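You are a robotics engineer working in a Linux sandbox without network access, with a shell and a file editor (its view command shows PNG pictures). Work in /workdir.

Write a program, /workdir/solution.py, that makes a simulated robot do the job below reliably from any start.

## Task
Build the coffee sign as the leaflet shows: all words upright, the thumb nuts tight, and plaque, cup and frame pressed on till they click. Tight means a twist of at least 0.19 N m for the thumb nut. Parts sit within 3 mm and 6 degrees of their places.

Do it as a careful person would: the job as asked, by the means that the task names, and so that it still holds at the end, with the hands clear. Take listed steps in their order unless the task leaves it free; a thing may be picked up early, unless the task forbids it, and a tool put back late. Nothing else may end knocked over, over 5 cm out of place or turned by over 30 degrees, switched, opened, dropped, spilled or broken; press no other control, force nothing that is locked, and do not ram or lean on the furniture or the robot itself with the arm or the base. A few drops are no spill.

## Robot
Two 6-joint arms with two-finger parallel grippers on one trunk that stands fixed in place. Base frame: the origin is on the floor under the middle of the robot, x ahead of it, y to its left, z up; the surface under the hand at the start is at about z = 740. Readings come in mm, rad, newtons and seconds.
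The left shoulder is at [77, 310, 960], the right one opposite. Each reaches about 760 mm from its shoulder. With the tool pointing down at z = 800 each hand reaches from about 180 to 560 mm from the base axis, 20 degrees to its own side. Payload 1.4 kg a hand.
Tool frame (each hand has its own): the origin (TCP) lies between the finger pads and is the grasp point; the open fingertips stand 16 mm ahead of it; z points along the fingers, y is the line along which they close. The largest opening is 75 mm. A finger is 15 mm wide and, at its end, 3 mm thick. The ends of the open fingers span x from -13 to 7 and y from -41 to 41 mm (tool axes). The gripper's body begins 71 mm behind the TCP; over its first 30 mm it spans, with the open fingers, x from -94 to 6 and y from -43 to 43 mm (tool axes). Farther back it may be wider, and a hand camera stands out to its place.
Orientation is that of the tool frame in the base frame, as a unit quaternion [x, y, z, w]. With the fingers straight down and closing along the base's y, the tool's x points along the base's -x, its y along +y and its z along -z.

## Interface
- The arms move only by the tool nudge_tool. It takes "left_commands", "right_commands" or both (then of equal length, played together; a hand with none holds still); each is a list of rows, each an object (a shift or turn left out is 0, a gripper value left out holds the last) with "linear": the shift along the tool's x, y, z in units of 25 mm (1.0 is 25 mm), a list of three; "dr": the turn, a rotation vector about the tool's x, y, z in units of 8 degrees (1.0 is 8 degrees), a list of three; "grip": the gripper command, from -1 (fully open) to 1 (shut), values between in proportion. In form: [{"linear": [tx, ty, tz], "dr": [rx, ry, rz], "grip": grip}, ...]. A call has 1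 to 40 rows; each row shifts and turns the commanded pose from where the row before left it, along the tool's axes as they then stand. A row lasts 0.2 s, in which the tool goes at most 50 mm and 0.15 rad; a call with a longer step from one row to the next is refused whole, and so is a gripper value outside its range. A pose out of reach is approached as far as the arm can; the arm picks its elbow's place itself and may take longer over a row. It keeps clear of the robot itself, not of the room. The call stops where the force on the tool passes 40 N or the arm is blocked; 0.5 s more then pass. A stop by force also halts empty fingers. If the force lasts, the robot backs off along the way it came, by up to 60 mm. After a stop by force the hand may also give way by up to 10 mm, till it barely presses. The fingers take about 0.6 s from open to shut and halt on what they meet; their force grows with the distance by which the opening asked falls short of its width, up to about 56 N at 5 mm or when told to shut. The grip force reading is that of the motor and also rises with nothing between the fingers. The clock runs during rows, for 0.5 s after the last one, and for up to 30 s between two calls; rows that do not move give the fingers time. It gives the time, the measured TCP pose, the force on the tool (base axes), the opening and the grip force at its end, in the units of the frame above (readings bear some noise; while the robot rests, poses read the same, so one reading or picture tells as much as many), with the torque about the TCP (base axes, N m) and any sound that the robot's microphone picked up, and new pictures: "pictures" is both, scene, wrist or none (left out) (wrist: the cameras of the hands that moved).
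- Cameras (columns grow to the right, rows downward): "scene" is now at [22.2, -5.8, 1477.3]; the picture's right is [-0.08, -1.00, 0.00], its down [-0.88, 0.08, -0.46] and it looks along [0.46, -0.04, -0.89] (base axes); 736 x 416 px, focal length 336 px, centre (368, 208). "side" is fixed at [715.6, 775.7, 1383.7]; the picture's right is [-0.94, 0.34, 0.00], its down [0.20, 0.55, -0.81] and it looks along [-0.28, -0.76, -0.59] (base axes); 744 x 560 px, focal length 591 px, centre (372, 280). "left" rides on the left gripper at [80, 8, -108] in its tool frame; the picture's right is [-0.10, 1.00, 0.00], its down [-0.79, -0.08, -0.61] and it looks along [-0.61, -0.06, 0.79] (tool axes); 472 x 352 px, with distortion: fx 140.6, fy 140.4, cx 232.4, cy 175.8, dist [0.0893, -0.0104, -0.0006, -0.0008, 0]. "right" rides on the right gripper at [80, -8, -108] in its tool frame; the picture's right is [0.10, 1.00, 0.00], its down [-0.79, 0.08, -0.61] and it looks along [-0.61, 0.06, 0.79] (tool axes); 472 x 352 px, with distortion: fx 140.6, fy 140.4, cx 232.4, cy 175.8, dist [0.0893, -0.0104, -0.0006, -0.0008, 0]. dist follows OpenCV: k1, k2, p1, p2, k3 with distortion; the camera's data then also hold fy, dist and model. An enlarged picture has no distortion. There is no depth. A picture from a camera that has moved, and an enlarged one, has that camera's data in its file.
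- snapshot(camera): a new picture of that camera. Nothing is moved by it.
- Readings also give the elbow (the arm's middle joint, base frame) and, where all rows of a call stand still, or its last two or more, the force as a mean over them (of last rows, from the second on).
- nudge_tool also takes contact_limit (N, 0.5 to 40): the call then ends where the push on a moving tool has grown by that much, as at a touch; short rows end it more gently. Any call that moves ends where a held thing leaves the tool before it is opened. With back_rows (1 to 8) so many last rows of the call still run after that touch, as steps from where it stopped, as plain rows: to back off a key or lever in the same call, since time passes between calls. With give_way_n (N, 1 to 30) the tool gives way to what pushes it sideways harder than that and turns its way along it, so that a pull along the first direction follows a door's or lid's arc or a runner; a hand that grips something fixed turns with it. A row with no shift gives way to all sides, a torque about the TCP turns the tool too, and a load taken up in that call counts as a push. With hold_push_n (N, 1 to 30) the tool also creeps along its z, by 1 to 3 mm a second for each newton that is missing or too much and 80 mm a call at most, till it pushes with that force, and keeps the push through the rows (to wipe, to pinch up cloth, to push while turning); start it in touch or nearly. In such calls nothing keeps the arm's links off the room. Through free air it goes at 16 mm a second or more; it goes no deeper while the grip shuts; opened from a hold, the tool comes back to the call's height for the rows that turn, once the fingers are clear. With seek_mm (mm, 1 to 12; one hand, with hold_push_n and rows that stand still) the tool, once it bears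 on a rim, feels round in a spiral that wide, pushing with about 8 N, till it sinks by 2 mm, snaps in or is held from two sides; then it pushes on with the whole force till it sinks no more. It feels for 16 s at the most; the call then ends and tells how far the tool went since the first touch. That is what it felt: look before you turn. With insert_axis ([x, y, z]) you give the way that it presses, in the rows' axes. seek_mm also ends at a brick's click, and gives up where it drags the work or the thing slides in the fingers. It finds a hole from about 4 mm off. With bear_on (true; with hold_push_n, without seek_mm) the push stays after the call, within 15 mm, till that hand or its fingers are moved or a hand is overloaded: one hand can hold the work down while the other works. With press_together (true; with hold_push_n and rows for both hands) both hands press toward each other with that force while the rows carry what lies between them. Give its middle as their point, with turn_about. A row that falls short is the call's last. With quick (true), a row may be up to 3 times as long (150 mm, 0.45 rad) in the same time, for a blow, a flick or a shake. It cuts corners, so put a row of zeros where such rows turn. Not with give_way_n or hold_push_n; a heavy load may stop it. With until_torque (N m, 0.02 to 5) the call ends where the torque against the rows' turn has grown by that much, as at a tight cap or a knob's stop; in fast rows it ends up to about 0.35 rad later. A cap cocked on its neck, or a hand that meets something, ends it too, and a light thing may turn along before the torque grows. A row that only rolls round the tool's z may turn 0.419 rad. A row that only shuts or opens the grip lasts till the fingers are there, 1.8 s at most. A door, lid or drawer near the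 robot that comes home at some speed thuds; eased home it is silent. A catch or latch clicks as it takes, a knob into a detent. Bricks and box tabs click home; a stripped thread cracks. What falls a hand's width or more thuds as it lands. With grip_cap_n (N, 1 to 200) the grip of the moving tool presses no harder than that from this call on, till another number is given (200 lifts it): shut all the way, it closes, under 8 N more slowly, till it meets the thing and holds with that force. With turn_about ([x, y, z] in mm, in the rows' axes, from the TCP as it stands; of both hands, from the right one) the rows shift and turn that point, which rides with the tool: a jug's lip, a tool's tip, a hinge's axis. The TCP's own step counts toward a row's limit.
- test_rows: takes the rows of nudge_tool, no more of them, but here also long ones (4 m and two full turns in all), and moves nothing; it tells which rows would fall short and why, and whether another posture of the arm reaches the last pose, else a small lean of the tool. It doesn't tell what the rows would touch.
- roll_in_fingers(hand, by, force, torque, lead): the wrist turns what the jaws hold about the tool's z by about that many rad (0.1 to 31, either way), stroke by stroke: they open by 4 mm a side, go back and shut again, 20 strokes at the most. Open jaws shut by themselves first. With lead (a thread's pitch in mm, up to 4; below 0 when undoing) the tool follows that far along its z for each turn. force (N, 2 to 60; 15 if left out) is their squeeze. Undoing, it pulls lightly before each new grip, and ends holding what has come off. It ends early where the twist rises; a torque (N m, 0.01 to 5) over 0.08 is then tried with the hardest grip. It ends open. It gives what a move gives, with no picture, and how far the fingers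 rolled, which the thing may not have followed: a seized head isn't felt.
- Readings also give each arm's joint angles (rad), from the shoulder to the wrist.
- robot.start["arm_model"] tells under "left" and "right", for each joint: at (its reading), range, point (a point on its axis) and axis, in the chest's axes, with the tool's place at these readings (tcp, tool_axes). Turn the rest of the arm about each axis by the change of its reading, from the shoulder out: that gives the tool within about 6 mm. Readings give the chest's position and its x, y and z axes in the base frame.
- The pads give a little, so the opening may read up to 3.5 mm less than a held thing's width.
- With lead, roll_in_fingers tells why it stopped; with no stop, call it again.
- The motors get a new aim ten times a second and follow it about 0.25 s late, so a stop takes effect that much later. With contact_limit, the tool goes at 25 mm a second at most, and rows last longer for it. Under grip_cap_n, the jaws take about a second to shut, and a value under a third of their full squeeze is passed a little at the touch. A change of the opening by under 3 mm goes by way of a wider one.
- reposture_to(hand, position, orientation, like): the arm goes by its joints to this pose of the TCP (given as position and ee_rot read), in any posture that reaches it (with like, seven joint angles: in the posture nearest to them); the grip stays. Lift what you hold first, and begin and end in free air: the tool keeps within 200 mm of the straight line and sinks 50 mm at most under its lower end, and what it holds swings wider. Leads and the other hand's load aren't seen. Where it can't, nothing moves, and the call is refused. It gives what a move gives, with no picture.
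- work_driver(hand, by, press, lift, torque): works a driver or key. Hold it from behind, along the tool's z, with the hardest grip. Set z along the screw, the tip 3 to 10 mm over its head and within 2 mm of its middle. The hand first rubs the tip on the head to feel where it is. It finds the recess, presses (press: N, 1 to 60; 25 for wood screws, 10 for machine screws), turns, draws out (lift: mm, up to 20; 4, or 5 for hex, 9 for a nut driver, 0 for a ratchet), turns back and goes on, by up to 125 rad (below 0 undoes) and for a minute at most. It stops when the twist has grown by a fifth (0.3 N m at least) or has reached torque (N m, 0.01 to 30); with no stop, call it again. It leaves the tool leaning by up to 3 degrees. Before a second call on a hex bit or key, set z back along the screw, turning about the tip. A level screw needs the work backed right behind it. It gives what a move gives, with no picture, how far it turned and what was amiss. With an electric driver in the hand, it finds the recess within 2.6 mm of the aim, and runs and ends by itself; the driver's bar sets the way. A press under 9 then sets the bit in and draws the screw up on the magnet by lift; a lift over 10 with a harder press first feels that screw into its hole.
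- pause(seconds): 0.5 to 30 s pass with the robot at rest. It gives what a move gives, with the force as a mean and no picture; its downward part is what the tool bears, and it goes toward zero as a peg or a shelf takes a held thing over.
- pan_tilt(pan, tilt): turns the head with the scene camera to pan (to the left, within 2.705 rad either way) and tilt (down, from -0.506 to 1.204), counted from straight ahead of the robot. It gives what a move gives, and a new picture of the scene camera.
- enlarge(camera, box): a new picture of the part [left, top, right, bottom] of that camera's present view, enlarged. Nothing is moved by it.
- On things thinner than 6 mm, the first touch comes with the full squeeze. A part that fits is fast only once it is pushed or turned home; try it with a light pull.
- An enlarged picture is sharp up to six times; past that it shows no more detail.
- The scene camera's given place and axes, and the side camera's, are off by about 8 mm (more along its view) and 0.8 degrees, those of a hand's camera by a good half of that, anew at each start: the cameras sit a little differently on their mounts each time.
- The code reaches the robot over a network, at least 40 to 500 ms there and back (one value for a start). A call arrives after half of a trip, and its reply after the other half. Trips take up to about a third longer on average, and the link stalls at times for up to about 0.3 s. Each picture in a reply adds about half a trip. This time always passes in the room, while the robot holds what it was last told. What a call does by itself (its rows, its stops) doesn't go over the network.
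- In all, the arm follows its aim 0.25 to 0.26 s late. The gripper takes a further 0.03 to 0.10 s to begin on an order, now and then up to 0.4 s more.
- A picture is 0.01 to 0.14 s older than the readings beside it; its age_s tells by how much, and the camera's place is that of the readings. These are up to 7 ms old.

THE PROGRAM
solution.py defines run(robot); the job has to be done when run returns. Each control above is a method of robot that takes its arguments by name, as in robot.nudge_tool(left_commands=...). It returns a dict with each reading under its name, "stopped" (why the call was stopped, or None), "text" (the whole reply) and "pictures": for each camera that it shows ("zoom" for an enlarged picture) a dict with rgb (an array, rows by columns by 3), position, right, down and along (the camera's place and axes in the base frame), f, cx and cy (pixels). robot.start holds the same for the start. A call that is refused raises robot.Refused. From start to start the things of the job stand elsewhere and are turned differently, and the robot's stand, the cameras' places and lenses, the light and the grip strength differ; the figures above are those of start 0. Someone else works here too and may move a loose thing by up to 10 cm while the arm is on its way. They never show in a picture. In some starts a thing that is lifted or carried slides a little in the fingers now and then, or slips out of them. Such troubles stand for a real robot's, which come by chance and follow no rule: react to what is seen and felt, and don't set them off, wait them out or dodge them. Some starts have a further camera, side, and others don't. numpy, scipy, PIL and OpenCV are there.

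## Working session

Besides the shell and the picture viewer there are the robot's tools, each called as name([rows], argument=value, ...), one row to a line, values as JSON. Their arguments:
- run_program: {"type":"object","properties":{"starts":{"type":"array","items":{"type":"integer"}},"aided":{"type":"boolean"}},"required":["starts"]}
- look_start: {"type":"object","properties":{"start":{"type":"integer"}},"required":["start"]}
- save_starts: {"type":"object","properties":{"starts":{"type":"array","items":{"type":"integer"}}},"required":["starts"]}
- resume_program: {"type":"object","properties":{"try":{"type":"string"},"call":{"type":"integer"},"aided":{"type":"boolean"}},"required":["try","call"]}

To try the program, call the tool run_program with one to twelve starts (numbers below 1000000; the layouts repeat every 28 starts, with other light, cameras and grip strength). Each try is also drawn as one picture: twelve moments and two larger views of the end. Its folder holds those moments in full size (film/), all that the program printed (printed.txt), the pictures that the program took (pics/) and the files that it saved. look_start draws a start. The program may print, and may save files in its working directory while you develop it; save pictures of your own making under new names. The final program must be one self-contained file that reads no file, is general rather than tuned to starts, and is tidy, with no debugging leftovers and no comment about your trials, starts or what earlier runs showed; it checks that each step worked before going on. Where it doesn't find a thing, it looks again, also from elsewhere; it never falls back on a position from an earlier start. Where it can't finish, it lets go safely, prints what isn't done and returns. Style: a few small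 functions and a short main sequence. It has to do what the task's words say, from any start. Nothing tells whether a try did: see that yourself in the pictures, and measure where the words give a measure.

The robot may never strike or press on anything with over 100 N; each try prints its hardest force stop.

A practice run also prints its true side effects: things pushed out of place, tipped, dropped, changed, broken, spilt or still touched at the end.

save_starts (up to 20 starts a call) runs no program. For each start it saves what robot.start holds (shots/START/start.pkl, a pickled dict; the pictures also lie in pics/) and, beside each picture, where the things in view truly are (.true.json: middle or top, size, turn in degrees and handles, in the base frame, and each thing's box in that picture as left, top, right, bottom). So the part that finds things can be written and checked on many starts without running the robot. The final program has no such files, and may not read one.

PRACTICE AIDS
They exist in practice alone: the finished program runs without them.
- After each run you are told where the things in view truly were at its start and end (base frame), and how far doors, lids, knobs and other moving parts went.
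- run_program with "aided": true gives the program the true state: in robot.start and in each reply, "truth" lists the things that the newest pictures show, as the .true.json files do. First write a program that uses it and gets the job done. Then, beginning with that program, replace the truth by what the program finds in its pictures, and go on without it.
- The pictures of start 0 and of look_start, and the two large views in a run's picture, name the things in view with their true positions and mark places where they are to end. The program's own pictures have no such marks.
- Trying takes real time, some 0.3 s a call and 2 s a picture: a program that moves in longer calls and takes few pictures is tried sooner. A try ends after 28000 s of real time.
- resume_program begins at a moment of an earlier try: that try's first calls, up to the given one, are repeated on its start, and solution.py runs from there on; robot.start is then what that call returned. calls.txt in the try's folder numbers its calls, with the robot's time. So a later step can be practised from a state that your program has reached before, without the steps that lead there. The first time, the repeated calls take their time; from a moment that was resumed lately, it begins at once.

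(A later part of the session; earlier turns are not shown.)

run_program(starts=[140,141,142,143,144,145,146,147,148,149,150,151])

```text
start 140: the program ran to its end; ended at 3348 s after 1536 calls; force stops 3, the hardest at 40 N; side effects: none; picture: runs/035_start140/film.png
truly, at the start (base frame, mm): sign board middle [504.0, -41.0, 758.0], turned -84.0 degrees; letter tag middle [472.0, 178.0, 745.0], turned 100.0 degrees; letter tag middle [477.0, 365.0, 745.0], turned -151.0 degrees; letter tag middle [508.0, 260.0, 745.0], turned -89.0 degrees; long frame rail middle [471.0, -235.0, 747.0], turned 2.0 degrees; short frame rail middle [437.0, -382.0, 747.0], turned -93.0 degrees; long frame rail middle [476.0, -451.0, 747.0], turned -177.0 degrees; short frame rail middle [589.0, -343.0, 747.0], turned -90.0 degrees; word plaque middle [314.0, 98.0, 747.0], turned 99.0 degrees; cup ornament middle [301.0, -159.0, 747.0], turned -76.0 degrees; thumb nut middle [373.0, 140.0, 747.0], turned -177.0 degrees; thumb nut middle [394.0, 359.0, 747.0], turned 174.0 degrees; thumb nut middle [714.0, 333.0, 747.0], turned -5.0 degrees; partition wall middle [381.0, -543.0, 783.0], turned -90.0 degrees; end wall middle [436.0, -543.0, 787.0], turned -90.0 degrees
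truly, at the end (base frame, mm): sign board middle [476.0, -23.0, 758.0], turned -87.0 degrees; letter tag middle [491.0, 56.0, 759.0], turned -87.0 degrees; letter tag middle [495.0, -22.0, 759.0], turned -87.0 degrees; letter tag middle [499.0, -100.0, 759.0], turned -87.0 degrees; long frame rail middle [569.0, -18.0, 761.0], turned 93.0 degrees; short frame rail middle [483.0, -155.0, 761.0], turned -87.0 degrees; long frame rail middle [384.0, -27.0, 761.0], turned -87.0 degrees; short frame rail middle [470.0, 109.0, 761.0], turned 92.0 degrees; word plaque middle [413.0, 6.0, 761.0], turned -87.0 degrees; cup ornament middle [418.0, -107.0, 761.0], turned -87.0 degrees; thumb nut middle [533.0, -20.0, 772.0], turned 81.0 degrees; thumb nut middle [529.0, 58.0, 772.0], turned 110.0 degrees; thumb nut middle [537.0, -98.0, 772.0], turned 22.0 degrees; partition wall middle [381.0, -543.0, 783.0], turned -90.0 degrees; end wall middle [436.0, -543.0, 787.0], turned -90.0 degrees; porch railing middle [381.0, -657.0, 767.0], turned -90.0 degrees
Mishap: the work has got out of the left hand's reach.
Mishap: the work has got out of the left hand's reach.
Mishap: the work has got out of the left hand's reach.
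Mishap: the FF nut is not where it should be.
The sign is built.

start 141: the program ran to its end; ended at 2742 s after 1337 calls; force stops 0; side effects: none; picture: runs/035_start141/film.png
truly, at the start (base frame, mm): sign board middle [479.0, -144.0, 758.0], turned 97.0 degrees; letter tag middle [371.0, 227.0, 745.0], turned 50.0 degrees; letter tag middle [660.0, 227.0, 745.0], turned 99.0 degrees; letter tag middle [497.0, 78.0, 745.0], turned -92.0 degrees; long frame rail middle [459.0, -329.0, 747.0], turned 4.0 degrees; short frame rail middle [477.0, -477.0, 747.0], turned -83.0 degrees; long frame rail middle [469.0, -388.0, 747.0], turned 0.0 degrees; short frame rail middle [393.0, -434.0, 747.0], turned 89.0 degrees; word plaque middle [321.0, -125.0, 747.0], turned -90.0 degrees; cup ornament middle [286.0, -382.0, 747.0], turned -94.0 degrees; thumb nut middle [604.0, 107.0, 747.0], turned 112.0 degrees; thumb nut middle [267.0, -70.0, 747.0], turned -60.0 degrees; thumb nut middle [367.0, 89.0, 747.0], turned -81.0 degrees; partition wall middle [381.0, -643.0, 783.0], turned -90.0 degrees; end wall middle [436.0, -643.0, 787.0], turned -90.0 degrees; notched wall middle [491.0, -700.0, 787.0], turned -90.0 degrees
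truly, at the end (base frame, mm): sign board middle [477.0, -146.0, 758.0], turned 97.0 degrees; letter tag middle [468.0, -226.0, 759.0], turned 97.0 degrees; letter tag middle [459.0, -148.0, 759.0], turned 97.0 degrees; letter tag middle [449.0, -71.0, 759.0], turned 97.0 degrees; long frame rail middle [569.0, -134.0, 761.0], turned -83.0 degrees; short frame rail middle [461.0, -14.0, 761.0], turned -83.0 degrees; long frame rail middle [386.0, -157.0, 761.0], turned 97.0 degrees; short frame rail middle [494.0, -277.0, 761.0], turned 97.0 degrees; word plaque middle [543.0, -169.0, 761.0], turned 97.0 degrees; cup ornament middle [529.0, -57.0, 761.0], turned 97.0 degrees; thumb nut middle [411.0, -75.0, 772.0], turned 49.0 degrees; thumb nut middle [431.0, -230.0, 772.0], turned 119.0 degrees; thumb nut middle [421.0, -153.0, 772.0], turned 174.0 degrees; partition wall middle [381.0, -643.0, 783.0], turned -90.0 degrees; end wall middle [436.0, -643.0, 787.0], turned -90.0 degrees; porch railing middle [381.0, -757.0, 767.0], turned -90.0 degrees
Mishap: the CO tag is not where it should be.
The sign is built.

start 142: the program ran to its end; ended at 2390 s after 1185 calls; force stops 0; side effects: none; picture: runs/035_start142/film.png
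truly, at the start (base frame, mm): sign board middle [534.0, -1.0, 758.0], turned -89.0 degrees; letter tag middle [535.0, 211.0, 745.0], turned -75.0 degrees; letter tag middle [657.0, 428.0, 745.0], turned -61.0 degrees; letter tag middle [577.0, 296.0, 745.0], turned -91.0 degrees; long frame rail middle [576.0, -185.0, 747.0], turned 3.0 degrees; short frame rail middle [607.0, -342.0, 747.0], turned 73.0 degrees; long frame rail middle [560.0, -262.0, 747.0], turned -5.0 degrees; short frame rail middle [422.0, -349.0, 747.0], turned -108.0 degrees; word plaque middle [355.0, 144.0, 747.0], turned -106.0 degrees; cup ornament middle [386.0, -166.0, 747.0], turned 136.0 degrees; thumb nut middle [369.0, 295.0, 747.0], turned 90.0 degrees; thumb nut middle [421.0, 228.0, 747.0], turned -23.0 degrees; thumb nut middle [346.0, 373.0, 747.0], turned 66.0 degrees; partition wall middle [431.0, -493.0, 783.0], turned -90.0 degrees; end wall middle [486.0, -493.0, 787.0], turned -90.0 degrees
truly, at the end (base frame, mm): sign board middle [444.0, -5.0, 758.0], turned -92.0 degrees; letter tag middle [465.0, 72.0, 759.0], turned -92.0 degrees; letter tag middle [463.0, -6.0, 759.0], turned -92.0 degrees; letter tag middle [460.0, -84.0, 759.0], turned -92.0 degrees; long frame rail middle [536.0, -8.0, 761.0], turned 88.0 degrees; short frame rail middle [448.0, 127.0, 761.0], turned 88.0 degrees; long frame rail middle [351.0, -2.0, 761.0], turned 88.0 degrees; short frame rail middle [439.0, -138.0, 761.0], turned -92.0 degrees; word plaque middle [383.0, 29.0, 761.0], turned -92.0 degrees; cup ornament middle [379.0, -84.0, 761.0], turned -92.0 degrees; thumb nut middle [498.0, -85.0, 772.0], turned 113.0 degrees; thumb nut middle [503.0, 71.0, 772.0], turned -76.0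 degrees; thumb nut middle [501.0, -7.0, 772.0], turned 50.0 degrees; partition wall middle [431.0, -493.0, 783.0], turned -90.0 degrees; porch railing middle [431.0, -607.0, 767.0], turned -90.0 degrees; end wall middle [486.0, -493.0, 787.0], turned -90.0 degrees
The sign is built.

start 143: the program ran to its end; ended at 2636 s after 1201 calls; force stops 0; side effects: none; picture: runs/035_start143/film.png
truly, at the start (base frame, mm): sign board middle [561.0, -63.0, 758.0], turned -98.0 degrees; letter tag middle [422.0, 199.0, 745.0], turned -118.0 degrees; letter tag middle [548.0, 301.0, 745.0], turned -87.0 degrees; letter tag middle [558.0, 149.0, 745.0], turned -74.0 degrees; long frame rail middle [525.0, -290.0, 747.0], turned -178.0 degrees; short frame rail middle [446.0, -434.0, 747.0], turned 75.0 degrees; long frame rail middle [511.0, -327.0, 747.0], turned -1.0 degrees; short frame rail middle [656.0, -392.0, 747.0], turned 95.0 degrees; word plaque middle [361.0, -59.0, 747.0], turned 42.0 degrees; cup ornament middle [395.0, 77.0, 747.0], turned -65.0 degrees; thumb nut middle [337.0, 27.0, 747.0], turned -6.0 degrees; thumb nut middle [690.0, 199.0, 747.0], turned 0.0 degrees; thumb nut middle [428.0, 299.0, 747.0], turned -137.0 degrees
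truly, at the end (base frame, mm): sign board middle [444.0, -60.0, 758.0], turned -92.0 degrees; letter tag middle [465.0, 17.0, 759.0], turned -93.0 degrees; letter tag middle [462.0, -61.0, 759.0], turned -92.0 degrees; letter tag middle [460.0, -139.0, 759.0], turned -92.0 degrees; long frame rail middle [536.0, -63.0, 761.0], turned -92.0 degrees; short frame rail middle [439.0, -193.0, 761.0], turned 88.0 degrees; long frame rail middle [351.0, -57.0, 761.0], turned 88.0 degrees; short frame rail middle [448.0, 72.0, 761.0], turned 88.0 degrees; word plaque middle [383.0, -26.0, 761.0], turned -92.0 degrees; cup ornament middle [379.0, -139.0, 761.0], turned -92.0 degrees; thumb nut middle [501.0, -62.0, 772.0], turned -127.0 degrees; thumb nut middle [498.0, -140.0, 772.0], turned -104.0 degrees; thumb nut middle [503.0, 16.0, 772.0], turned 79.0 degrees; partition wall middle [431.0, -593.0, 783.0], turned -90.0 degrees; end wall middle [486.0, -593.0, 787.0], turned -90.0 degrees; porch railing middle [431.0, -707.0, 767.0], turned -90.0 degrees
Mishap: the CO tag slipped out of the fingers.
Mishap: the CO nut slipped out of the fingers.
The sign is built.

start 144: the program ran to its end; ended at 3118 s after 1541 calls; force stops 0; side effects: none; picture: runs/035_start144/film.png
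truly, at the start (base frame, mm): sign board middle [488.0, 8.0, 758.0], turned -91.0 degrees; letter tag middle [337.0, 392.0, 745.0], turned 100.0 degrees; letter tag middle [511.0, 399.0, 745.0], turned 62.0 degrees; letter tag middle [488.0, 233.0, 745.0], turned 118.0 degrees; long frame rail middle [418.0, -168.0, 747.0], turned -1.0 degrees; short frame rail middle [505.0, -314.0, 747.0], turned 110.0 degrees; long frame rail middle [431.0, -224.0, 747.0], turned -4.0 degrees; short frame rail middle [505.0, -397.0, 747.0], turned -93.0 degrees; word plaque middle [299.0, 41.0, 747.0], turned -69.0 degrees; cup ornament middle [231.0, -104.0, 747.0], turned 2.0 degrees; thumb nut middle [288.0, -96.0, 747.0], turned -135.0 degrees; thumb nut middle [247.0, 306.0, 747.0], turned -106.0 degrees; thumb nut middle [306.0, 195.0, 747.0], turned 172.0 degrees; partition wall middle [331.0, -493.0, 783.0], turned -90.0 degrees; end wall middle [386.0, -493.0, 787.0], turned -90.0 degrees; leaflet middle [729.0, -91.0, 873.0], turned -96.0 degrees
truly, at the end (base frame, mm): sign board middle [444.0, -7.0, 758.0], turned -104.0 degrees; letter tag middle [480.0, 64.0, 759.0], turned -104.0 degrees; letter tag middle [463.0, -11.0, 759.0], turned -103.0 degrees; letter tag middle [444.0, -87.0, 759.0], turned -103.0 degrees; long frame rail middle [534.0, -29.0, 761.0], turned 76.0 degrees; short frame rail middle [413.0, -136.0, 761.0], turned 76.0 degrees; long frame rail middle [354.0, 15.0, 761.0], turned 76.0 degrees; short frame rail middle [475.0, 122.0, 761.0], turned 76.0 degrees; word plaque middle [391.0, 39.0, 761.0], turned -104.0 degrees; cup ornament middle [364.0, -71.0, 761.0], turned -104.0 degrees; thumb nut middle [481.0, -96.0, 772.0], turned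 34.0 degrees; thumb nut middle [517.0, 56.0, 772.0], turned -145.0 degrees; thumb nut middle [499.0, -20.0, 772.0], turned -112.0 degrees; partition wall middle [331.0, -493.0, 783.0], turned -90.0 degrees; porch railing middle [331.0, -607.0, 767.0], turned -90.0 degrees; end wall middle [386.0, -493.0, 787.0], turned -90.0 degrees
Mishap: the FF nut does not go on its pins.
The sign is built.

start 145: the program ran to its end; ended at 2988 s after 1560 calls; force stops 0; side effects: none; picture: runs/035_start145/film.png
truly, at the start (base frame, mm): sign board middle [543.0, -41.0, 758.0], turned -87.0 degrees; letter tag middle [582.0, 160.0, 745.0], turned -102.0 degrees; letter tag middle [582.0, 366.0, 745.0], turned 20.0 degrees; letter tag middle [580.0, 260.0, 745.0], turned -87.0 degrees; long frame rail middle [489.0, -233.0, 747.0], turned 3.0 degrees; short frame rail middle [494.0, -318.0, 747.0], turned -81.0 degrees; long frame rail middle [525.0, -272.0, 747.0], turned 0.0 degrees; short frame rail middle [665.0, -394.0, 747.0], turned 52.0 degrees; word plaque middle [354.0, 84.0, 747.0], turned 45.0 degrees; cup ornament middle [446.0, -389.0, 747.0], turned -101.0 degrees; thumb nut middle [393.0, 215.0, 747.0], turned 43.0 degrees; thumb nut middle [464.0, 290.0, 747.0], turned 166.0 degrees; thumb nut middle [444.0, 227.0, 747.0], turned -140.0 degrees; partition wall middle [431.0, -543.0, 783.0], turned -90.0 degrees; end wall middle [486.0, -543.0, 787.0], turned -90.0 degrees
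truly, at the end (base frame, mm): sign board middle [445.0, -48.0, 758.0], turned -93.0 degrees; letter tag middle [468.0, 28.0, 759.0], turned -93.0 degrees; letter tag middle [464.0, -50.0, 759.0], turned -93.0 degrees; letter tag middle [460.0, -127.0, 759.0], turned -93.0 degrees; long frame rail middle [352.0, -44.0, 761.0], turned 87.0 degrees; short frame rail middle [451.0, 84.0, 761.0], turned -93.0 degrees; long frame rail middle [537.0, -53.0, 761.0], turned 87.0 degrees; short frame rail middle [438.0, -181.0, 761.0], turned 87.0 degrees; word plaque middle [384.0, -13.0, 761.0], turned -93.0 degrees; cup ornament middle [379.0, -126.0, 761.0], turned -93.0 degrees; thumb nut middle [498.0, -129.0, 772.0], turned -117.0 degrees; thumb nut middle [502.0, -51.0, 772.0], turned 19.0 degrees; thumb nut middle [506.0, 27.0, 772.0], turned -108.0 degrees; partition wall middle [431.0, -543.0, 783.0], turned -90.0 degrees; porch railing middle [431.0, -657.0, 767.0], turned -90.0 degrees; end wall middle [486.0, -543.0, 787.0], turned -90.0 degrees
The sign is built.

start 146: the program ran to its end; ended at 2936 s after 1449 calls; force stops 0; side effects: none; picture: runs/035_start146/film.png
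truly, at the start (base frame, mm): sign board middle [506.0, 35.0, 758.0], turned -90.0 degrees; letter tag middle [532.0, 227.0, 745.0], turned -85.0 degrees; letter tag middle [421.0, 441.0, 745.0], turned -93.0 degrees; letter tag middle [311.0, 337.0, 745.0], turned -175.0 degrees; long frame rail middle [459.0, -156.0, 747.0], turned -1.0 degrees; short frame rail middle [549.0, -279.0, 747.0], turned -90.0 degrees; long frame rail middle [482.0, -226.0, 747.0], turned 0.0 degrees; short frame rail middle [438.0, -379.0, 747.0], turned -66.0 degrees; word plaque middle [358.0, -59.0, 747.0], turned 79.0 degrees; cup ornament middle [416.0, 280.0, 747.0], turned 27.0 degrees; thumb nut middle [289.0, 147.0, 747.0], turned -73.0 degrees; thumb nut middle [547.0, 305.0, 747.0], turned 156.0 degrees; thumb nut middle [532.0, 362.0, 747.0], turned -41.0 degrees; partition wall middle [381.0, -493.0, 783.0], turned -90.0 degrees; end wall middle [436.0, -493.0, 787.0], turned -90.0 degrees; porch railing middle [381.0, -607.0, 767.0], turned -90.0 degrees
truly, at the end (base frame, mm): sign board middle [452.0, 23.0, 758.0], turned -105.0 degrees; letter tag middle [489.0, 94.0, 759.0], turned -105.0 degrees; letter tag middle [470.0, 18.0, 759.0], turned -105.0 degrees; letter tag middle [451.0, -57.0, 759.0], turned -105.0 degrees; long frame rail middle [362.0, 46.0, 761.0], turned 75.0 degrees; short frame rail middle [485.0, 151.0, 761.0], turned 75.0 degrees; long frame rail middle [541.0, -1.0, 761.0], turned 75.0 degrees; short frame rail middle [418.0, -105.0, 761.0], turned -105.0 degrees; word plaque middle [400.0, 69.0, 761.0], turned -104.0 degrees; cup ornament middle [371.0, -40.0, 761.0], turned -105.0 degrees; thumb nut middle [507.0, 8.0, 772.0],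 turned 33.0 degrees; thumb nut middle [487.0, -67.0, 772.0], turned -105.0 degrees; thumb nut middle [527.0, 84.0, 772.0], turned 88.0 degrees; partition wall middle [381.0, -493.0, 783.0], turned -90.0 degrees; porch railing middle [381.0, -607.0, 767.0], turned -90.0 degrees; end wall middle [436.0, -493.0, 787.0], turned -90.0 degrees
Mishap: the FF nut slipped out of the fingers.
Mishap: the EE nut slipped out of the fingers.
The sign is built.

start 147: the program ran to its end; ended at 3211 s after 1348 calls; force stops 0; side effects: none; picture: runs/035_start147/film.png
truly, at the start (base frame, mm): sign board middle [500.0, -37.0, 758.0], turned -91.0 degrees; letter tag middle [556.0, 177.0, 745.0], turned -94.0 degrees; letter tag middle [556.0, 366.0, 745.0], turned -86.0 degrees; letter tag middle [552.0, 265.0, 745.0], turned -94.0 degrees; long frame rail middle [484.0, -231.0, 747.0], turned 4.0 degrees; short frame rail middle [294.0, -127.0, 747.0], turned -13.0 degrees; long frame rail middle [484.0, -330.0, 747.0], turned -21.0 degrees; short frame rail middle [556.0, -460.0, 747.0], turned 85.0 degrees; word plaque middle [336.0, 45.0, 747.0], turned 100.0 degrees; cup ornament middle [259.0, 41.0, 747.0], turned -178.0 degrees; thumb nut middle [418.0, 358.0, 747.0], turned 159.0 degrees; thumb nut middle [302.0, 225.0, 747.0], turned -23.0 degrees; thumb nut middle [421.0, 141.0, 747.0], turned -23.0 degrees
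truly, at the end (base frame, mm): sign board middle [441.0, -38.0, 758.0], turned -92.0 degrees; letter tag middle [463.0, 39.0, 759.0], turned -92.0 degrees; letter tag middle [461.0, -39.0, 759.0], turned -92.0 degrees; letter tag middle [457.0, -117.0, 759.0], turned -92.0 degrees; long frame rail middle [349.0, -34.0, 761.0], turned 88.0 degrees; short frame rail middle [446.0, 95.0, 761.0], turned -92.0 degrees; long frame rail middle [534.0, -41.0, 761.0], turned 88.0 degrees; short frame rail middle [436.0, -170.0, 761.0], turned 88.0 degrees; word plaque middle [381.0, -4.0, 761.0], turned -92.0 degrees; cup ornament middle [376.0, -116.0, 761.0], turned -93.0 degrees; thumb nut middle [501.0, 38.0, 772.0], turned -165.0 degrees; thumb nut middle [498.0, -40.0, 772.0], turned 15.0 degrees; thumb nut middle [495.0, -118.0, 772.0], turned 79.0 degrees; partition wall middle [381.0, -543.0, 783.0], turned -90.0 degrees; end wall middle [436.0, -543.0, 787.0], turned -90.0 degrees; porch railing middle [381.0, -657.0, 767.0], turned -90.0 degrees
The sign is built.

start 148: the program ran to its end; ended at 2435 s after 1205 calls; force stops 0; side effects: none; picture: runs/035_start148/film.png
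truly, at the start (base frame, mm): sign board middle [444.0, 61.0, 758.0], turned -96.0 degrees; letter tag middle [539.0, 260.0, 745.0], turned -90.0 degrees; letter tag middle [320.0, 468.0, 745.0], turned -95.0 degrees; letter tag middle [596.0, 397.0, 745.0], turned -74.0 degrees; long frame rail middle [458.0, -124.0, 747.0], turned 175.0 degrees; short frame rail middle [481.0, -230.0, 747.0], turned -95.0 degrees; long frame rail middle [496.0, -186.0, 747.0], turned 3.0 degrees; short frame rail middle [550.0, -293.0, 747.0], turned 99.0 degrees; word plaque middle [274.0, 109.0, 747.0], turned -68.0 degrees; cup ornament middle [347.0, -326.0, 747.0], turned 63.0 degrees; thumb nut middle [296.0, 278.0, 747.0], turned 26.0 degrees; thumb nut middle [360.0, 340.0, 747.0], turned -103.0 degrees; thumb nut middle [506.0, 346.0, 747.0], turned 74.0 degrees; partition wall middle [331.0, -443.0, 783.0], turned -90.0 degrees; end wall middle [386.0, -443.0, 787.0], turned -90.0 degrees; porch railing middle [331.0, -557.0, 767.0], turned -90.0 degrees
truly, at the end (base frame, mm): sign board middle [443.0, 57.0, 758.0], turned -100.0 degrees; letter tag middle [476.0, 130.0, 759.0], turned -100.0 degrees; letter tag middle [462.0, 53.0, 759.0], turned -100.0 degrees; letter tag middle [448.0, -23.0, 759.0], turned -100.0 degrees; long frame rail middle [352.0, 73.0, 761.0], turned -100.0 degrees; short frame rail middle [420.0, -73.0, 761.0], turned -100.0 degrees; long frame rail middle [534.0, 41.0, 761.0], turned 80.0 degrees; short frame rail middle [467.0, 187.0, 761.0], turned -100.0 degrees; word plaque middle [388.0, 100.0, 761.0], turned -100.0 degrees; cup ornament middle [368.0, -12.0, 761.0], turned -101.0 degrees; thumb nut middle [513.0, 124.0,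 772.0], turned -112.0 degrees; thumb nut middle [499.0, 47.0, 772.0], turned 102.0 degrees; thumb nut middle [485.0, -30.0, 772.0], turned -25.0 degrees; partition wall middle [331.0, -443.0, 783.0], turned -90.0 degrees; porch railing middle [331.0, -557.0, 767.0], turned -90.0 degrees; model bed middle [281.0, -675.0, 758.0], turned -95.0 degrees
The sign is built.

start 149: the program ran to its end; ended at 2603 s after 1266 calls; force stops 0; side effects: none; picture: runs/035_start149/film.png
truly, at the start (base frame, mm): sign board middle [578.0, -48.0, 758.0], turned -87.0 degrees; letter tag middle [499.0, 182.0, 745.0], turned 95.0 degrees; letter tag middle [520.0, 370.0, 745.0], turned -8.0 degrees; letter tag middle [558.0, 260.0, 745.0], turned -89.0 degrees; long frame rail middle [491.0, -224.0, 747.0], turned -2.0 degrees; short frame rail middle [409.0, -380.0, 747.0], turned 94.0 degrees; long frame rail middle [481.0, -289.0, 747.0], turned -4.0 degrees; short frame rail middle [686.0, -381.0, 747.0], turned -76.0 degrees; word plaque middle [367.0, -28.0, 747.0], turned -99.0 degrees; cup ornament middle [410.0, -151.0, 747.0], turned -90.0 degrees; thumb nut middle [392.0, 189.0, 747.0], turned -173.0 degrees; thumb nut middle [598.0, 346.0, 747.0], turned -134.0 degrees; thumb nut middle [624.0, 198.0, 747.0], turned -160.0 degrees
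truly, at the end (base frame, mm): sign board middle [441.0, -52.0, 758.0], turned -84.0 degrees; letter tag middle [451.0, 27.0, 759.0], turned -84.0 degrees; letter tag middle [459.0, -50.0, 759.0], turned -84.0 degrees; letter tag middle [468.0, -128.0, 759.0], turned -84.0 degrees; long frame rail middle [533.0, -43.0, 761.0], turned 96.0 degrees; short frame rail middle [454.0, -184.0, 761.0], turned 96.0 degrees; long frame rail middle [349.0, -62.0, 761.0], turned 96.0 degrees; short frame rail middle [427.0, 80.0, 761.0], turned -84.0 degrees; word plaque middle [376.0, -27.0, 761.0], turned -84.0 degrees; cup ornament middle [387.0, -139.0, 761.0], turned -84.0 degrees; thumb nut middle [505.0, -124.0, 772.0], turned 54.0 degrees; thumb nut middle [489.0, 31.0, 772.0], turned 116.0 degrees; thumb nut middle [497.0, -46.0, 772.0], turned 120.0 degrees; partition wall middle [431.0, -543.0, 783.0], turned -90.0 degrees; porch railing middle [431.0, -657.0, 767.0], turned -90.0 degrees; end wall middle [486.0, -543.0, 787.0], turned -90.0 degrees
The sign is built.

start 150: the program ran to its end; ended at 1487 s after 706 calls; force stops 0; side effects: none; picture: runs/035_start150/film.png
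truly, at the start (base frame, mm): sign board middle [557.0, 72.0, 758.0], turned -93.0 degrees; letter tag middle [554.0, 267.0, 745.0], turned -95.0 degrees; letter tag middle [704.0, 435.0, 745.0], turned 156.0 degrees; letter tag middle [550.0, 357.0, 745.0], turned -106.0 degrees; long frame rail middle [535.0, -114.0, 747.0], turned 8.0 degrees; short frame rail middle [334.0, -52.0, 747.0], turned -17.0 degrees; long frame rail middle [503.0, -189.0, 747.0], turned 5.0 degrees; short frame rail middle [535.0, -340.0, 747.0], turned 99.0 degrees; word plaque middle [410.0, 264.0, 747.0], turned 178.0 degrees; cup ornament middle [470.0, -243.0, 747.0], turned -179.0 degrees; thumb nut middle [341.0, 488.0, 747.0], turned -24.0 degrees; thumb nut middle [366.0, 94.0, 747.0], turned -68.0 degrees; thumb nut middle [417.0, 335.0, 747.0], turned 23.0 degrees; partition wall middle [431.0, -443.0, 783.0], turned -90.0 degrees; end wall middle [486.0, -443.0, 787.0], turned -90.0 degrees
truly, at the end (base frame, mm): sign board middle [456.0, 60.0, 758.0], turned -115.0 degrees; letter tag middle [506.0, 123.0, 759.0], turned -114.0 degrees; letter tag middle [473.0, 52.0, 759.0], turned -115.0 degrees; letter tag middle [441.0, -19.0, 759.0], turned -115.0 degrees; long frame rail middle [535.0, -114.0, 747.0], turned 8.0 degrees; short frame rail middle [373.0, 380.0, 758.0], turned 157.0 degrees; long frame rail middle [503.0, -189.0, 747.0], turned 5.0 degrees; short frame rail middle [535.0, -340.0, 747.0], turned 99.0 degrees; word plaque middle [410.0, 264.0, 747.0], turned 178.0 degrees; cup ornament middle [470.0, -243.0, 747.0], turned -179.0 degrees; thumb nut middle [541.0, 107.0, 772.0], turned 83.0 degrees; thumb nut middle [508.0, 36.0, 772.0], turned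 87.0 degrees; thumb nut middle [393.0, 412.0, 747.0], turned 25.0 degrees; partition wall middle [431.0, -443.0, 783.0], turned -90.0 degrees; porch railing middle [431.0, -557.0, 767.0], turned -90.0 degrees; model bed middle [381.0, -675.0, 758.0], turned -95.0 degrees
Mishap: no hand can get at the EE nut.
Mishap: no hand can get at the EE nut.
Mishap: no hand can get at the EE nut.
Mishap: no hand can get at the EE nut.
Mishap: no hand can get at the EE nut.
Not done: EE nut, cup, plaque, upper rail, lower rail, left rail, right rail.

start 151: the program ran to its end; ended at 2723 s after 1237 calls; force stops 0; side effects: none; picture: runs/035_start151/film.png
truly, at the start (base frame, mm): sign board middle [471.0, 19.0, 758.0], turned -82.0 degrees; letter tag middle [439.0, 272.0, 745.0], turned -91.0 degrees; letter tag middle [308.0, 379.0, 745.0], turned -57.0 degrees; letter tag middle [638.0, 302.0, 745.0], turned 72.0 degrees; long frame rail middle [436.0, -214.0, 747.0], turned -6.0 degrees; short frame rail middle [435.0, -277.0, 747.0], turned -82.0 degrees; long frame rail middle [421.0, -354.0, 747.0], turned -6.0 degrees; short frame rail middle [257.0, -224.0, 747.0], turned 5.0 degrees; word plaque middle [305.0, -49.0, 747.0], turned -83.0 degrees; cup ornament middle [285.0, 118.0, 747.0], turned 101.0 degrees; thumb nut middle [287.0, 181.0, 747.0], turned -144.0 degrees; thumb nut middle [574.0, 219.0, 747.0], turned -105.0 degrees; thumb nut middle [286.0, 271.0, 747.0], turned 97.0 degrees; partition wall middle [331.0, -493.0, 783.0], turned -90.0 degrees; leaflet middle [712.0, -41.0, 873.0], turned -90.0 degrees; end wall middle [386.0, -493.0, 787.0], turned -90.0 degrees
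truly, at the end (base frame, mm): sign board middle [447.0, 8.0, 758.0], turned -91.0 degrees; letter tag middle [468.0, 85.0, 759.0], turned -91.0 degrees; letter tag middle [466.0, 7.0, 759.0], turned -91.0 degrees; letter tag middle [464.0, -70.0, 759.0], turned -91.0 degrees; long frame rail middle [355.0, 10.0, 761.0], turned 89.0 degrees; short frame rail middle [445.0, -124.0, 761.0], turned -91.0 degrees; long frame rail middle [540.0, 6.0, 761.0], turned 89.0 degrees; short frame rail middle [449.0, 140.0, 761.0], turned 89.0 degrees; word plaque middle [386.0, 41.0, 761.0], turned -91.0 degrees; cup ornament middle [383.0, -72.0, 761.0], turned -91.0 degrees; thumb nut middle [503.0, -71.0, 772.0], turned 77.0 degrees; thumb nut middle [504.0, 7.0, 772.0], turned 143.0 degrees; thumb nut middle [505.0, 85.0, 772.0], turned 77.0 degrees; partition wall middle [331.0, -493.0, 783.0], turned -90.0 degrees; porch railing middle [331.0, -607.0, 767.0], turned -90.0 degrees; end wall middle [386.0, -493.0, 787.0], turned -90.0 degrees
Mishap: the cup is not where it should be.
The sign is built.
```

```bash
cd /workdir; python3 tools/sum.py '035_start140' '035_start150' '035_start144'; cat tools/lg; ls runs/035_start150
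```

```text
== 035_start140
77: plaque L0 putboard R0 | 134: CO tag L0 put? L0m? d17.5 d0.9 | 194: FF tag L-20mmmm d18.7? d1.0 | 241: EE tag L-37mm d16.6 d0.6 | 440: CO nut L0??mmmmm d12.8 d13.2 d12.9?mmm STOP:stopped in row 11 (left hand): the force on the tool pam STOP:stopped in row 11 (left hand): the force on the tool pa?m STOP:stopped in row 3 (left hand): the force on the tool pas d9.4 d8.7 d9.0 !the work has got out of the left hand's reach | 452:  put? !the work has got out of the left hand's reach | 464:  put !the work has got out of the left hand's reach | 647:  putCO nut L0?m?m d0.2 TL210/-10?? x11 h25.9 q0.45 | 650: FF nut L-29? !the FF nut is not where it should be | 851: FF nut R-20?mm d0.6 TR120/-29?? x19 h25.5 q0.41 | 1032: EE nut L-44 put? R0mmm d1.5 TR180/-20?? x13 h24.9 q0.52 | 1090: cup R0mm* d1.1 R0 | 1173: plaque L0mmmm* d0.4 L0 L0 | 1279: upper rail R-44mmmmm* d0.2 R-20 L-20 | 1355: lower rail R-10mm* d-0.3 R0 L0 | 1457: left rail R-20 put? L0mm*? d1.8 L0 L0 | 1526: right rail R0m d-0.3 R0* R0 | 
== 035_start150
104: EE nut L0? putleft rail L0 putboard L0? | 151: CO tag L-20mmm d18.0 d1.2 | 243: FF tag L0 RAKE L-44? put? L-10mm d16.8 d0.3 | 287: EE tag L-10mm d16.9 d0.8 | 475: CO nut L0mmm d5.9 d5.9 d6.1mm d0.4 TL210/-10? x11 h26.2 q0.42 | 668: FF nut L12mmm d0.9 TR120/-37?? x19 h25.4 q0.42 | 668:  !no hand can get at the EE nut | 678:  !no hand can get at the EE nut | 685:  !no hand can get at the EE nut | 692:  !no hand can get at the EE nut | 699:  !no hand can get at the EE nut | 
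== 035_start144
75: plaque L0 putboard L0 | 140: CO tag L-10 put L-10?mm?m d17.4 d0.8 | 204: FF tag L0 put R-10?mm d17.8 d1.0 | 265: EE tag L0 put R0mm d17.6 d1.1 | 438: CO nut L0mmm d1.1 TL150/-29?? x15 h25.8 q0.50 | 658: FF nut R12?m?m?m?m?m? d7.2? d7.2? d7.3??m?m? d7.3? d7.5? d7.8??m? d7.6? d7.5? d7.7??m?m?m? d7.0? d7.5? d7.7 !the FF nut does not go on its pins | 852:  put?FF nut R0?m?mm d0.9 TR150/-37???? x15 h24.9 q0.49 | 1002: EE nut R0mm d1.1 TR210/0?? x11 h25.8 q0.49 | 1081: cup R12 put R0mm* d1.0 L0 | 1163: plaque L-10?mmm* d0.6 L0 L0 | 1241: upper rail R-20mm* d1.7 L-29 R0 | 1345: lower rail R-10mmmmm* d-0.3 L0 L0 | 1455: left rail R0 put L0m? d14.1* d0.0 L0 L12 | 1531: right rail R0mm* d0.1 R0 R0 | 
#!/bin/bash
# usage: lg run [grep -v patterns]
r=$1; shift; a=(-e checkpoint); for p in "$@"; do a+=(-e "$p"); done
grep -v "${a[@]}" /workdir/runs/$r/log.txt | sed -e 's/  */ /g' -e 's/\[ /[/g' | cut -c1-700
calls.txt
dbg
film
film.png
log.txt
pics
printed.txt
solution.py
state104.pkl
state151.pkl
state21.pkl
state243.pkl
state287.pkl
state34.pkl
state475.pkl
state668.pkl
state678.pkl
state685.pkl
state692.pkl
state699.pkl
```

View /workdir/runs/035_start150/film.png

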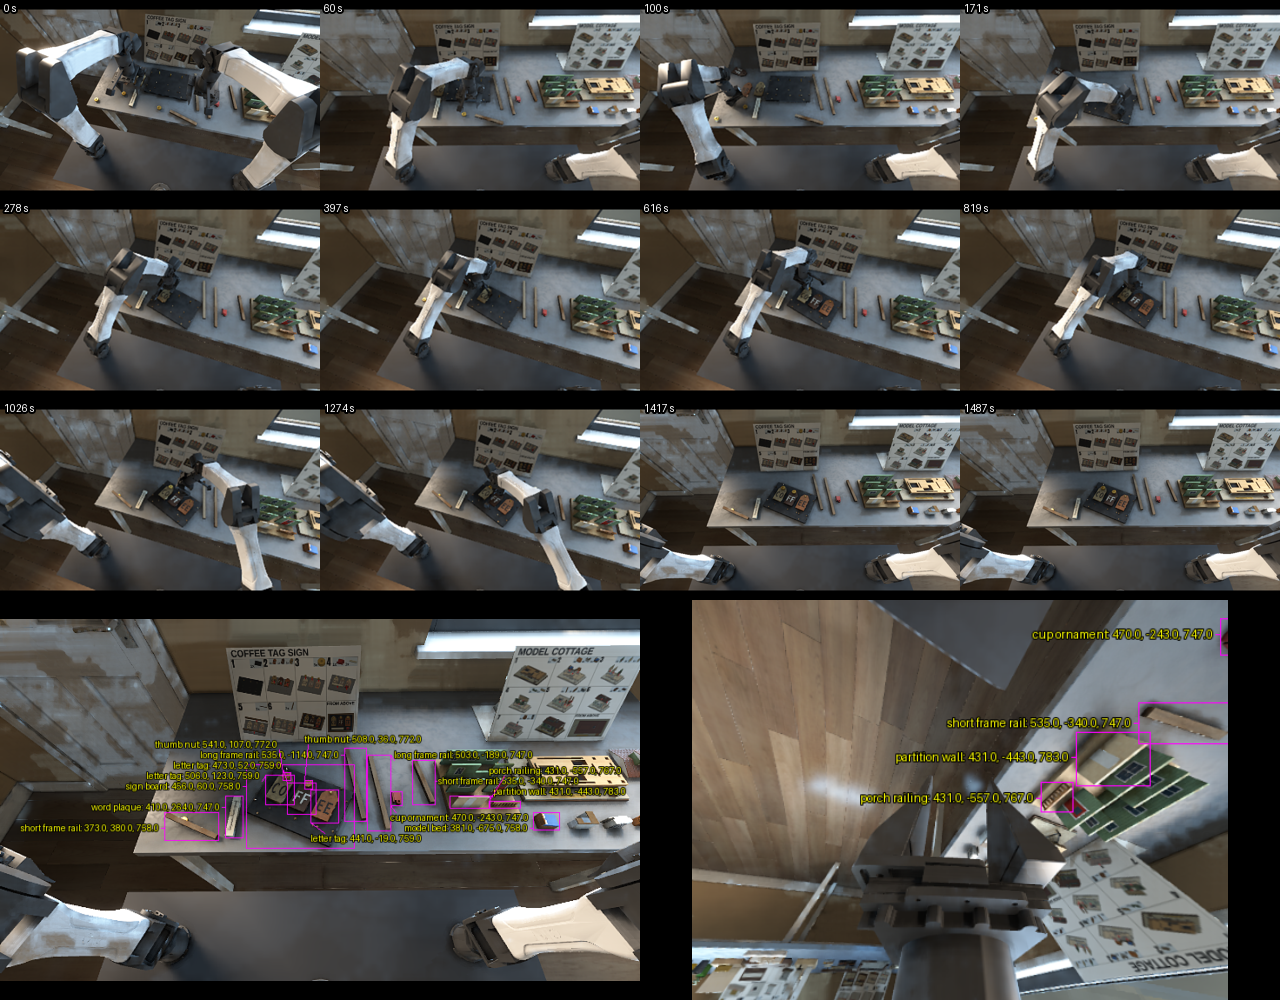

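```bash
cd /workdir && tools/lg 035_start150 mount | sed -n 1,75p | cut -c1-260
```

```text
 find 1 [('BOARD', 0.8, 558.0, 74.0, -92.0)]
 head [0.14 1.99 3.61 -0.05 -0.24 0.16] board:0.83
 find 3 [('TAG', 0.93, 552.0, 272.0, -94.0), ('TAG', 0.89, 547.0, 362.0, -105.0), ('TAG', 0.83, 701.0, 441.0, 156.0)]
 tags [[0.0, -0.19, -0.12], [0.0, 0.08, -0.0], [0.0, 0.45, -0.14]]
 find 2 [('LONG_RAIL', 0.73, 502.0, -185.0, 6.0), ('LONG_RAIL', 0.69, 534.0, -110.0, 8.0), ('LONG_RAIL', 0.45, 521.0, -97.0, 8.0)]
 find 1 [('PLAQUE', 0.95, 407.0, 268.0, 178.0)]
 ink [4.533593, 5.1817036]
 find 2 [('SHORT_RAIL', 0.93, 333.0, -49.0, 73.0), ('SHORT_RAIL', 0.81, 536.0, -336.0, 9.0), ('SHORT_RAIL', 0.48, 319.0, -43.0, 73.0)]
 find 1 [('CUP', 0.82, 473.0, -241.0, -179.0)]
 find 3 [('NUT', 0.9, 336.0, 491.0, 53.0), ('NUT', 0.88, 414.0, 339.0, 61.0), ('NUT', 0.85, 364.0, 97.0, 98.0)]
 head [0.09 1.53 2.97 -0.1 -0.22 0.24] #1 board:0.83
 look right #5 [3.19 4.12 1.41 -1.21 0.07 1.16] 
 look right #6 [-0.52 -0.39 -2.16 0.15 -0.62 0.19] 
 look right #7 [0.42 0.87 -0.73 -0.22 -0.25 -0.17] 
 look left #11 [3.84 3.65 -0. 1.45 0.88 1.01] 
 look left #12 [-0.16 -1.17 -1.52 -1.06 0.04 0.01] 
 look left #13 [0.52 -0.18 -1.3 0.57 -0.27 0.08] 
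reach EE nut left [363.59 97.29 97.2 ] [0.5 -0.87] 0.0
 look left #14 [-0.1 0.18 -0.03 0. 0.11 -0.04] EE nut:0.79
 off [1.64 -0.22 32.09]
 poor [0.84, 0.85]
 look left #15 [-1.45 0.52 -0.15 0.08 -0.07 -0.24] EE nut:0.85
 off [0.73 2.32 0.85]
 down [-0.66 0.79 0.01] [-1.3 0.3 1.3]
 gripped 23.7 [-2.1 1.4 2.8]
put EE nut [432. 432. 0.]
 look left #16 [1.49 0.76 0.63 0.03 -0.03 -0.06] EE nut:0.85
 in hand [0.27 0.18 -0.16 0. -0.27 0.01]
 pushed 9.0 0.4 [-2.3 -1.9 5.2] [0.35 0.2 -7.58]
 look left #17 [0.2 -0.04 0.46 -0.05 0.04 -0.09] EE nut:0.87
reach left rail left [332.06 -49.58 72.94] [-1. 0.] 0.0
 look left #18 [-0.17 -0.3 0.38 0.19 0.28 -0.01] left rail:0.96
 off [-0.75 -0.46 37.87]
 look left #19 [2.18 0.87 -0.47 -0.01 -0.03 -0.23] left rail:0.95
 off [1.41 1.92 0.06]
 down [0.8 0.47 0.27] [-1.7 2.7 0.9]
 gripped 14.2 [0.8 -1.4 1.9]
put left rail [368. 384. -112.5]
 look left #20 [0.03 0.27 -0.45 -0.14 0. 0.17] left rail:0.89 FF nut:0.05
 in hand [0.57 0.02 -1.11 0.02 0.6 -0.17]
 pushed 6.0 20.2 [-2.5 1.5 28.7] [-1.76 -1.95 -2.14]
 look left #21 [-0.48 0.25 0.15 0.18 0.08 -0.26] left rail:0.91 FF nut:0.05
reach board left [554.95 76.2 -92.23] [13.87 -62.5 ] 0.0
 poor [0.71, 0.61, 0.61]
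 look left #22 [-0.4 0.19 0.95 0.03 -0.24 0.04] board:0.73
 off [-0.8 -0.86 21.35]
 look left #23 [1.33 -0.01 -0.33 0.23 0.03 -0.2 ] board:0.78
 off [0.81 1.56 0.35]
 down [0.46 0. -0.74] [-0.2 1.4 2.3]
 gripped 5.3 [3.3 -2.2 3.5]
 drawn [-0.27 -0.67 -0.29] [5.2 -1.4 -1. ] 5.3
 find 1 [('BOARD', 0.78, 436.0, 61.0, -106.0)]
 head [-0.26 1.43 2.24 -0.1 -0.19 0.2 ] board:0.81
 find 3 [('TAG', 0.94, 552.0, 272.0, -94.0), ('TAG', 0.89, 547.0, 362.0, -105.0), ('TAG', 0.82, 702.0, 440.0, 156.0)]
 tags [[0.0, -0.15, -0.12], [0.0, 0.06, -0.01], [0.0, 0.43, -0.15]]
 perched LONG_RAIL 0.55 True [511.24 -97.54 752.33 -8.89 2.61 7.49]
 perched LONG_RAIL 0.32 True [333.74 93.88 739.83 -4.58 -6.05 73.08]
 perched LONG_RAIL 0.72 True [533.94 -110.55 739.83 -0.55 -0.18 7.96]
 perched LONG_RAIL 0.27 True [341.24 115.67 739.97 -2.3 -2.38 73.84]
 perched LONG_RAIL 0.58 True [519.84 -96.43 751.6 -8.82 5.91 6.94]
 perched LONG_RAIL 0.29 True [326.86 66.7 739.96 -2.43 -1.55 73.63]
 find 2 [('LONG_RAIL', 0.73, 534.0, -110.0, 8.0), ('LONG_RAIL', 0.73, 502.0, -185.0, 6.0), ('LONG_RAIL', 0.46, 520.0, -96.0, 7.0)]
 find 1 [('PLAQUE', 0.96, 407.0, 268.0, 178.0)]
 ink [4.555065, 5.1974535]
 perched SHORT_RAIL 0.51 True [566.42 -89.98 747.52 -4.13 1.09 7.74]
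 perched SHORT_RAIL 0.65 False [463.34 -105.34 752.88 -13.92 -7.18 8.59]
 perched SHORT_RAIL 0.59 False [428.48 -178.2 751.16 -19.18 -0.31 5.53]
 perched SHORT_RAIL 0.5 False [537.76 -168.38 749.32 -21.47 1.79 5.14]
 perched SHORT_RAIL 0.42 True [531.6 -93.93 753.93 -6.83 -0.53 8.08]
 perched SHORT_RAIL 0.53 True [486.58 -100.71 754.05 -9.34 -0.62 7.99]
 find 2 [('SHORT_RAIL', 0.81, 536.0, -337.0, 9.0), ('SHORT_RAIL', 0.64, 377.0, 397.0, 66.0)]
 find 1 [('CUP', 0.82, 473.0, -242.0, -179.0)]
 perched NUT 0.9 True [431.61 432.23 739.88 -1.56 1.4 28.9 ]
 perched NUT_UPSIDE_DOWN 0.49 True [698.14 437.64 750.57 -0.18 0.92 30.06]
 perched NUT_UPSIDE_DOWN 0.47 True [678.47 441.06 750.41 -0.51 0.15 45.66]
```

```bash
cd /workdir && tools/lg 035_start140 mount perched | awk '/reach CO nut/{f=1} f' | sed -n 1,105p | cut -c1-200
```

```text
reach CO nut left [398.28 364.71 11.4 ] [1. 0.] 0.0
 poor [0.77, 0.78]
 look left #50 [-0.66 -0.38 0.18 0.01 -0.12 -0.15] CO nut:0.80
 off [-0.93 -0.59 35.04]
 look left #51 [0.43 0. -0.65 -0.07 0.08 0.01] CO nut:0.78
 off [-0.57 0.04 0.11]
 down [0.62 -1.17 -0.57] [0.8 0.7 1.4]
 gripped 24.7 [1.7 1.2 2.2]
 look left #52 [-1.17 -1.5 0.52 -0. -0.02 0.14] board:0.87 CO nut:0.83
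 in hand [0.5 -0.1 -0.95 -0.43 -1.64 0.67]
 poor [1.52, 1.53]
 look left #53 [0.63 -0.48 -0.64 -0.46 0.54 -0.22] board:0.75 CO nut:0.81
 in hand [0.33 -0.15 -0.66 -0.71 -1.96 2.04]
 miss [1.44 -0.62 0.45 0.44 0.35 -1.46]
 look left #54 [-0.01 0.82 -3.38 -0.46 0.9 0.18] board:0.79 lower rail:0.60 CO nut:0.79
 in hand [0.37 -0.09 -0.74 -0.45 -1.84 0.7 ]
 miss [-0.09 0.99 4.12 0.3 0.82 1.24]
 look left #55 [0.25 0.55 -2.35 -0.26 0.62 -0.02] board:0.81 lower rail:0.56 CO nut:0.79
 in hand [0.35 -0.07 -0.71 -0.4 -1.89 0.73]
 miss [-0.45 0.12 2.3 0.17 0.43 -0.21]
 look left #56 [-1.07 -0.09 -2.16 -0.17 0.34 0.17] board:0.82 lower rail:0.59 CO nut:0.79
 in hand [0.36 -0.07 -0.7 -0.41 -2.07 0.72]
 miss [0.45 0.07 2.6 0.22 0.39 -0.32]
 look left #57 [0.13 0.22 -2.21 -0.35 0.13 0.07] board:0.82 CO nut:0.79
 in hand [0.51 -0.07 -0.95 -0.22 -2.01 0.72]
 miss [-1.05 0.63 3.17 0.18 0.29 -0.04]
 pushed 9.0 19.5 [-0.3 -1.5 27. ] [-0.88 1.96 -2.8 ]
 look left #58 [-0.72 0.1 -0.88 0.03 0.12 0.09] board:0.83 lower rail:0.54 CO nut:0.79
 in hand [0.58 -0.07 -1.04 -0.2 -2.15 0.75]
 depth [-1.5 0.88 12.6 0.45 1. -0.28] 12.84
 slid [0. -0.2 -0.1] [-3.4 0.3 21.5]
 slid [-0.3 -0.5 0. ] [1. -1.8 22.1]
 slid [-0.8 -1.4 0.1] [0.7 -1.1 22.4]
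 slid [-1.1 -1.3 -0.3] [1.1 -1.5 22.9]
 slid [-1.6 -1.7 -0.4] [1.2 -0.8 23.7]
 pushed 6.0 21.5 [-0.2 -0.7 27.7] [0.74 3.22 0.65]
 look left #59 [0.37 0.46 -0.96 -0.17 -0. -0. ] board:0.83 CO nut:0.79
 in hand [0.73 -0.07 -1.22 -0.18 -2.46 0.79]
 depth [-1.94 1.2 12.86 0.68 1.47 -0.56] 13.22
 slid [-0.3 -0.3 0. ] [-1.8 0.6 25.5]
 slid [-1.4 -0.6 -0.6] [0.6 -1. 24.3]
 slid [-1.6 -1. -0.6] [0.6 -1.2 24.4]
 slid [-1.7 -1.5 -0.6] [0.4 0.1 23.8]
 slid [-1.9 -2. -0.5] [0.1 -0.5 24. ]
 pushed 6.0 23.1 [0.1 -1.1 28.8] [2.71 4.22 2.6 ]
 look left #60 [0.34 1.07 -1.39 -0.37 -0.07 0.02] board:0.84 lower rail:0.59 CO nut:0.80
 in hand [0.77 -0.08 -1.2 -0.26 -3.04 0.75]
 depth [-1.99 1.49 12.54 0.86 1.26 -0.56] 12.88
 poor [1.55, 1.58]
 look left #61 [-0.07 -1.55 2.28 0.3 0.23 0.05] board:0.84 lower rail:0.51 CO nut:0.80
 in hand [0.87 -0.1 -1.36 -0.19 -3.17 2.36]
 look left #62 [2.22 2.08 -2.95 -0.4 -0.15 -0.27] board:0.84 left rail:0.59 CO nut:0.83
 in hand [1.02 -0.03 -1.5 0. -3.89 0.88]
 miss [-3.07 1.87 3.59 0.04 -0.49 1.81]
 look left #63 [1.83 1.44 -3.47 -0.32 -0.01 -0.16] board:0.83 left rail:0.56 CO nut:0.82
 in hand [1.24 -0.03 -1.67 -0.07 -4.98 0.89]
 miss [-2.35 1.9 3.37 0.41 -0.92 0.22]
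 look left #64 [1.27 0.84 -2.15 -0.27 0.21 -0.15] board:0.84 CO nut:0.82
 in hand [0.31 -0.02 -0.46 0.09 -0.76 0.72]
 miss [-1.3 0.48 3.49 0.09 -0.48 -0.54]
STOP stopped in row 11 (left hand): the force on the tool passed its limit at 40 N (the readings are from after the stop); the commanded pose is now the measured one
 look left #65 [0.89 0. -0.52 0.05 0.18 -0.04] board:0.83 lower rail:0.54 CO nut:0.82
 in hand [0.6 -0.03 -0.65 -0.07 -2.71 0.8 ]
 miss [-4.6 -0.51 3.64 0.32 -0.79 -0.21]
STOP stopped in row 11 (left hand): the force on the tool passed its limit at 40 N (the readings are from after the stop); the commanded pose is now the measured one
 poor [1.62, 1.64]
 look left #66 [1.55 -0.83 2.04 0.25 0.09 -0.06] board:0.84 CO nut:0.85
 in hand [1.22 -0.09 -1.04 -0.13 -5.67 2.36]
 miss [-7.17 -4.34 -0.37 -0.94 -1.4 -0.95]
STOP stopped in row 3 (left hand): the force on the tool passed its limit at 40 N (the readings are from after the stop); the commanded pose is now the measured one
 pushed 12.0 32.3 [-2.1 3. 5. ] [0.7 8. 3.3]
 look left #67 [-1.85 -1.76 4.4 -0.55 -0.29 -0.19] board:0.80 plaque:0.52 CO nut:0.79
 in hand [2.27 -0.02 -1.82 -0.37 -8.87 0.74]
 depth [-14.07 -8.74 9.19 -0.17 -1.15 0.38] 9.45
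 slid [0.1 -0.3 -0.2] [-5.7 5.5 5.1]
 slid [0. -0.9 -0.2] [-2.5 3.6 5.6]
 slid [-0.1 -1.7 0. ] [-4.7 5.6 4.1]
 slid [-0.1 -2. -0.1] [-4.6 6.1 4.7]
 slid [0. -2.2 -0.2] [-4.9 5.3 4.7]
 slid [0.2 -2.8 -0.1] [-3.5 6.8 4. ]
 slid [0.1 -2.8 -0.2] [-3.8 6.1 5. ]
 slid [0.2 -3.2 -0.3] [-5. 7.5 3.9]
 slid [0.1 -3.5 0.1] [-4.2 8.4 4.1]
 slid [0.1 -3.5 0.1] [-4.6 8.1 3.7]
 slid [0.1 -3.8 0.2] [-3.5 9. 4.1]
 slid [0. -4. -0.1] [-3.8 7.7 4.9]
 slid [0.2 -4.3 0.1] [-4.8 9.6 3.4]
 slid [0.3 -4.4 0.1] [-4.3 8.5 5.2]
 slid [0. -4.5 0.1] [-3.8 8.5 3.9]
 pushed 9.0 7.6 [-2.8 2.4 13.4] [-1.37 5.22 -0.05]
 look left #68 [-0.14 -1.37 0.48 0.01 -0.23 -0.18] board:0.81 CO nut:0.78
 in hand [0.05 -0.07 -0.03 -0.2 -0.28 0.6 ]
 depth [-12.51 -8.71 8.5 -0.49 -0.5 0.45] 8.66
 slid [0. -0.1 -0.2] [-4.6 5.9 7.1]
 slid [0. -0.5 0. ] [-5.3 6.5 6.8]
 slid [-0.1 -0.5 -0.2] [-4.5 5.8 7.5]
 slid [0. -1.3 0.1] [-4.8 7.6 6.8]
 slid [0.2 -1.3 0. ] [-4.1 7. 6.5]
 slid [0.3 -1.6 0. ] [-5.8 7.6 7.1]
 slid [0.3 -2.1 0.3] [-4.6 8. 6.6]
 slid [0.3 -2.1 0.2] [-4.4 7.4 6.9]
 slid [0.3 -2.3 0.1] [-3.7 8.6 6.7]
 slid [0.8 -2.6 0. ] [-5.1 9.3 7.3]
 slid [1.2 -3.1 0.1] [-4.7 8.9 7.6]
 slid [1.2 -3.1 0.5] [3.6 1.2 7.5]
```

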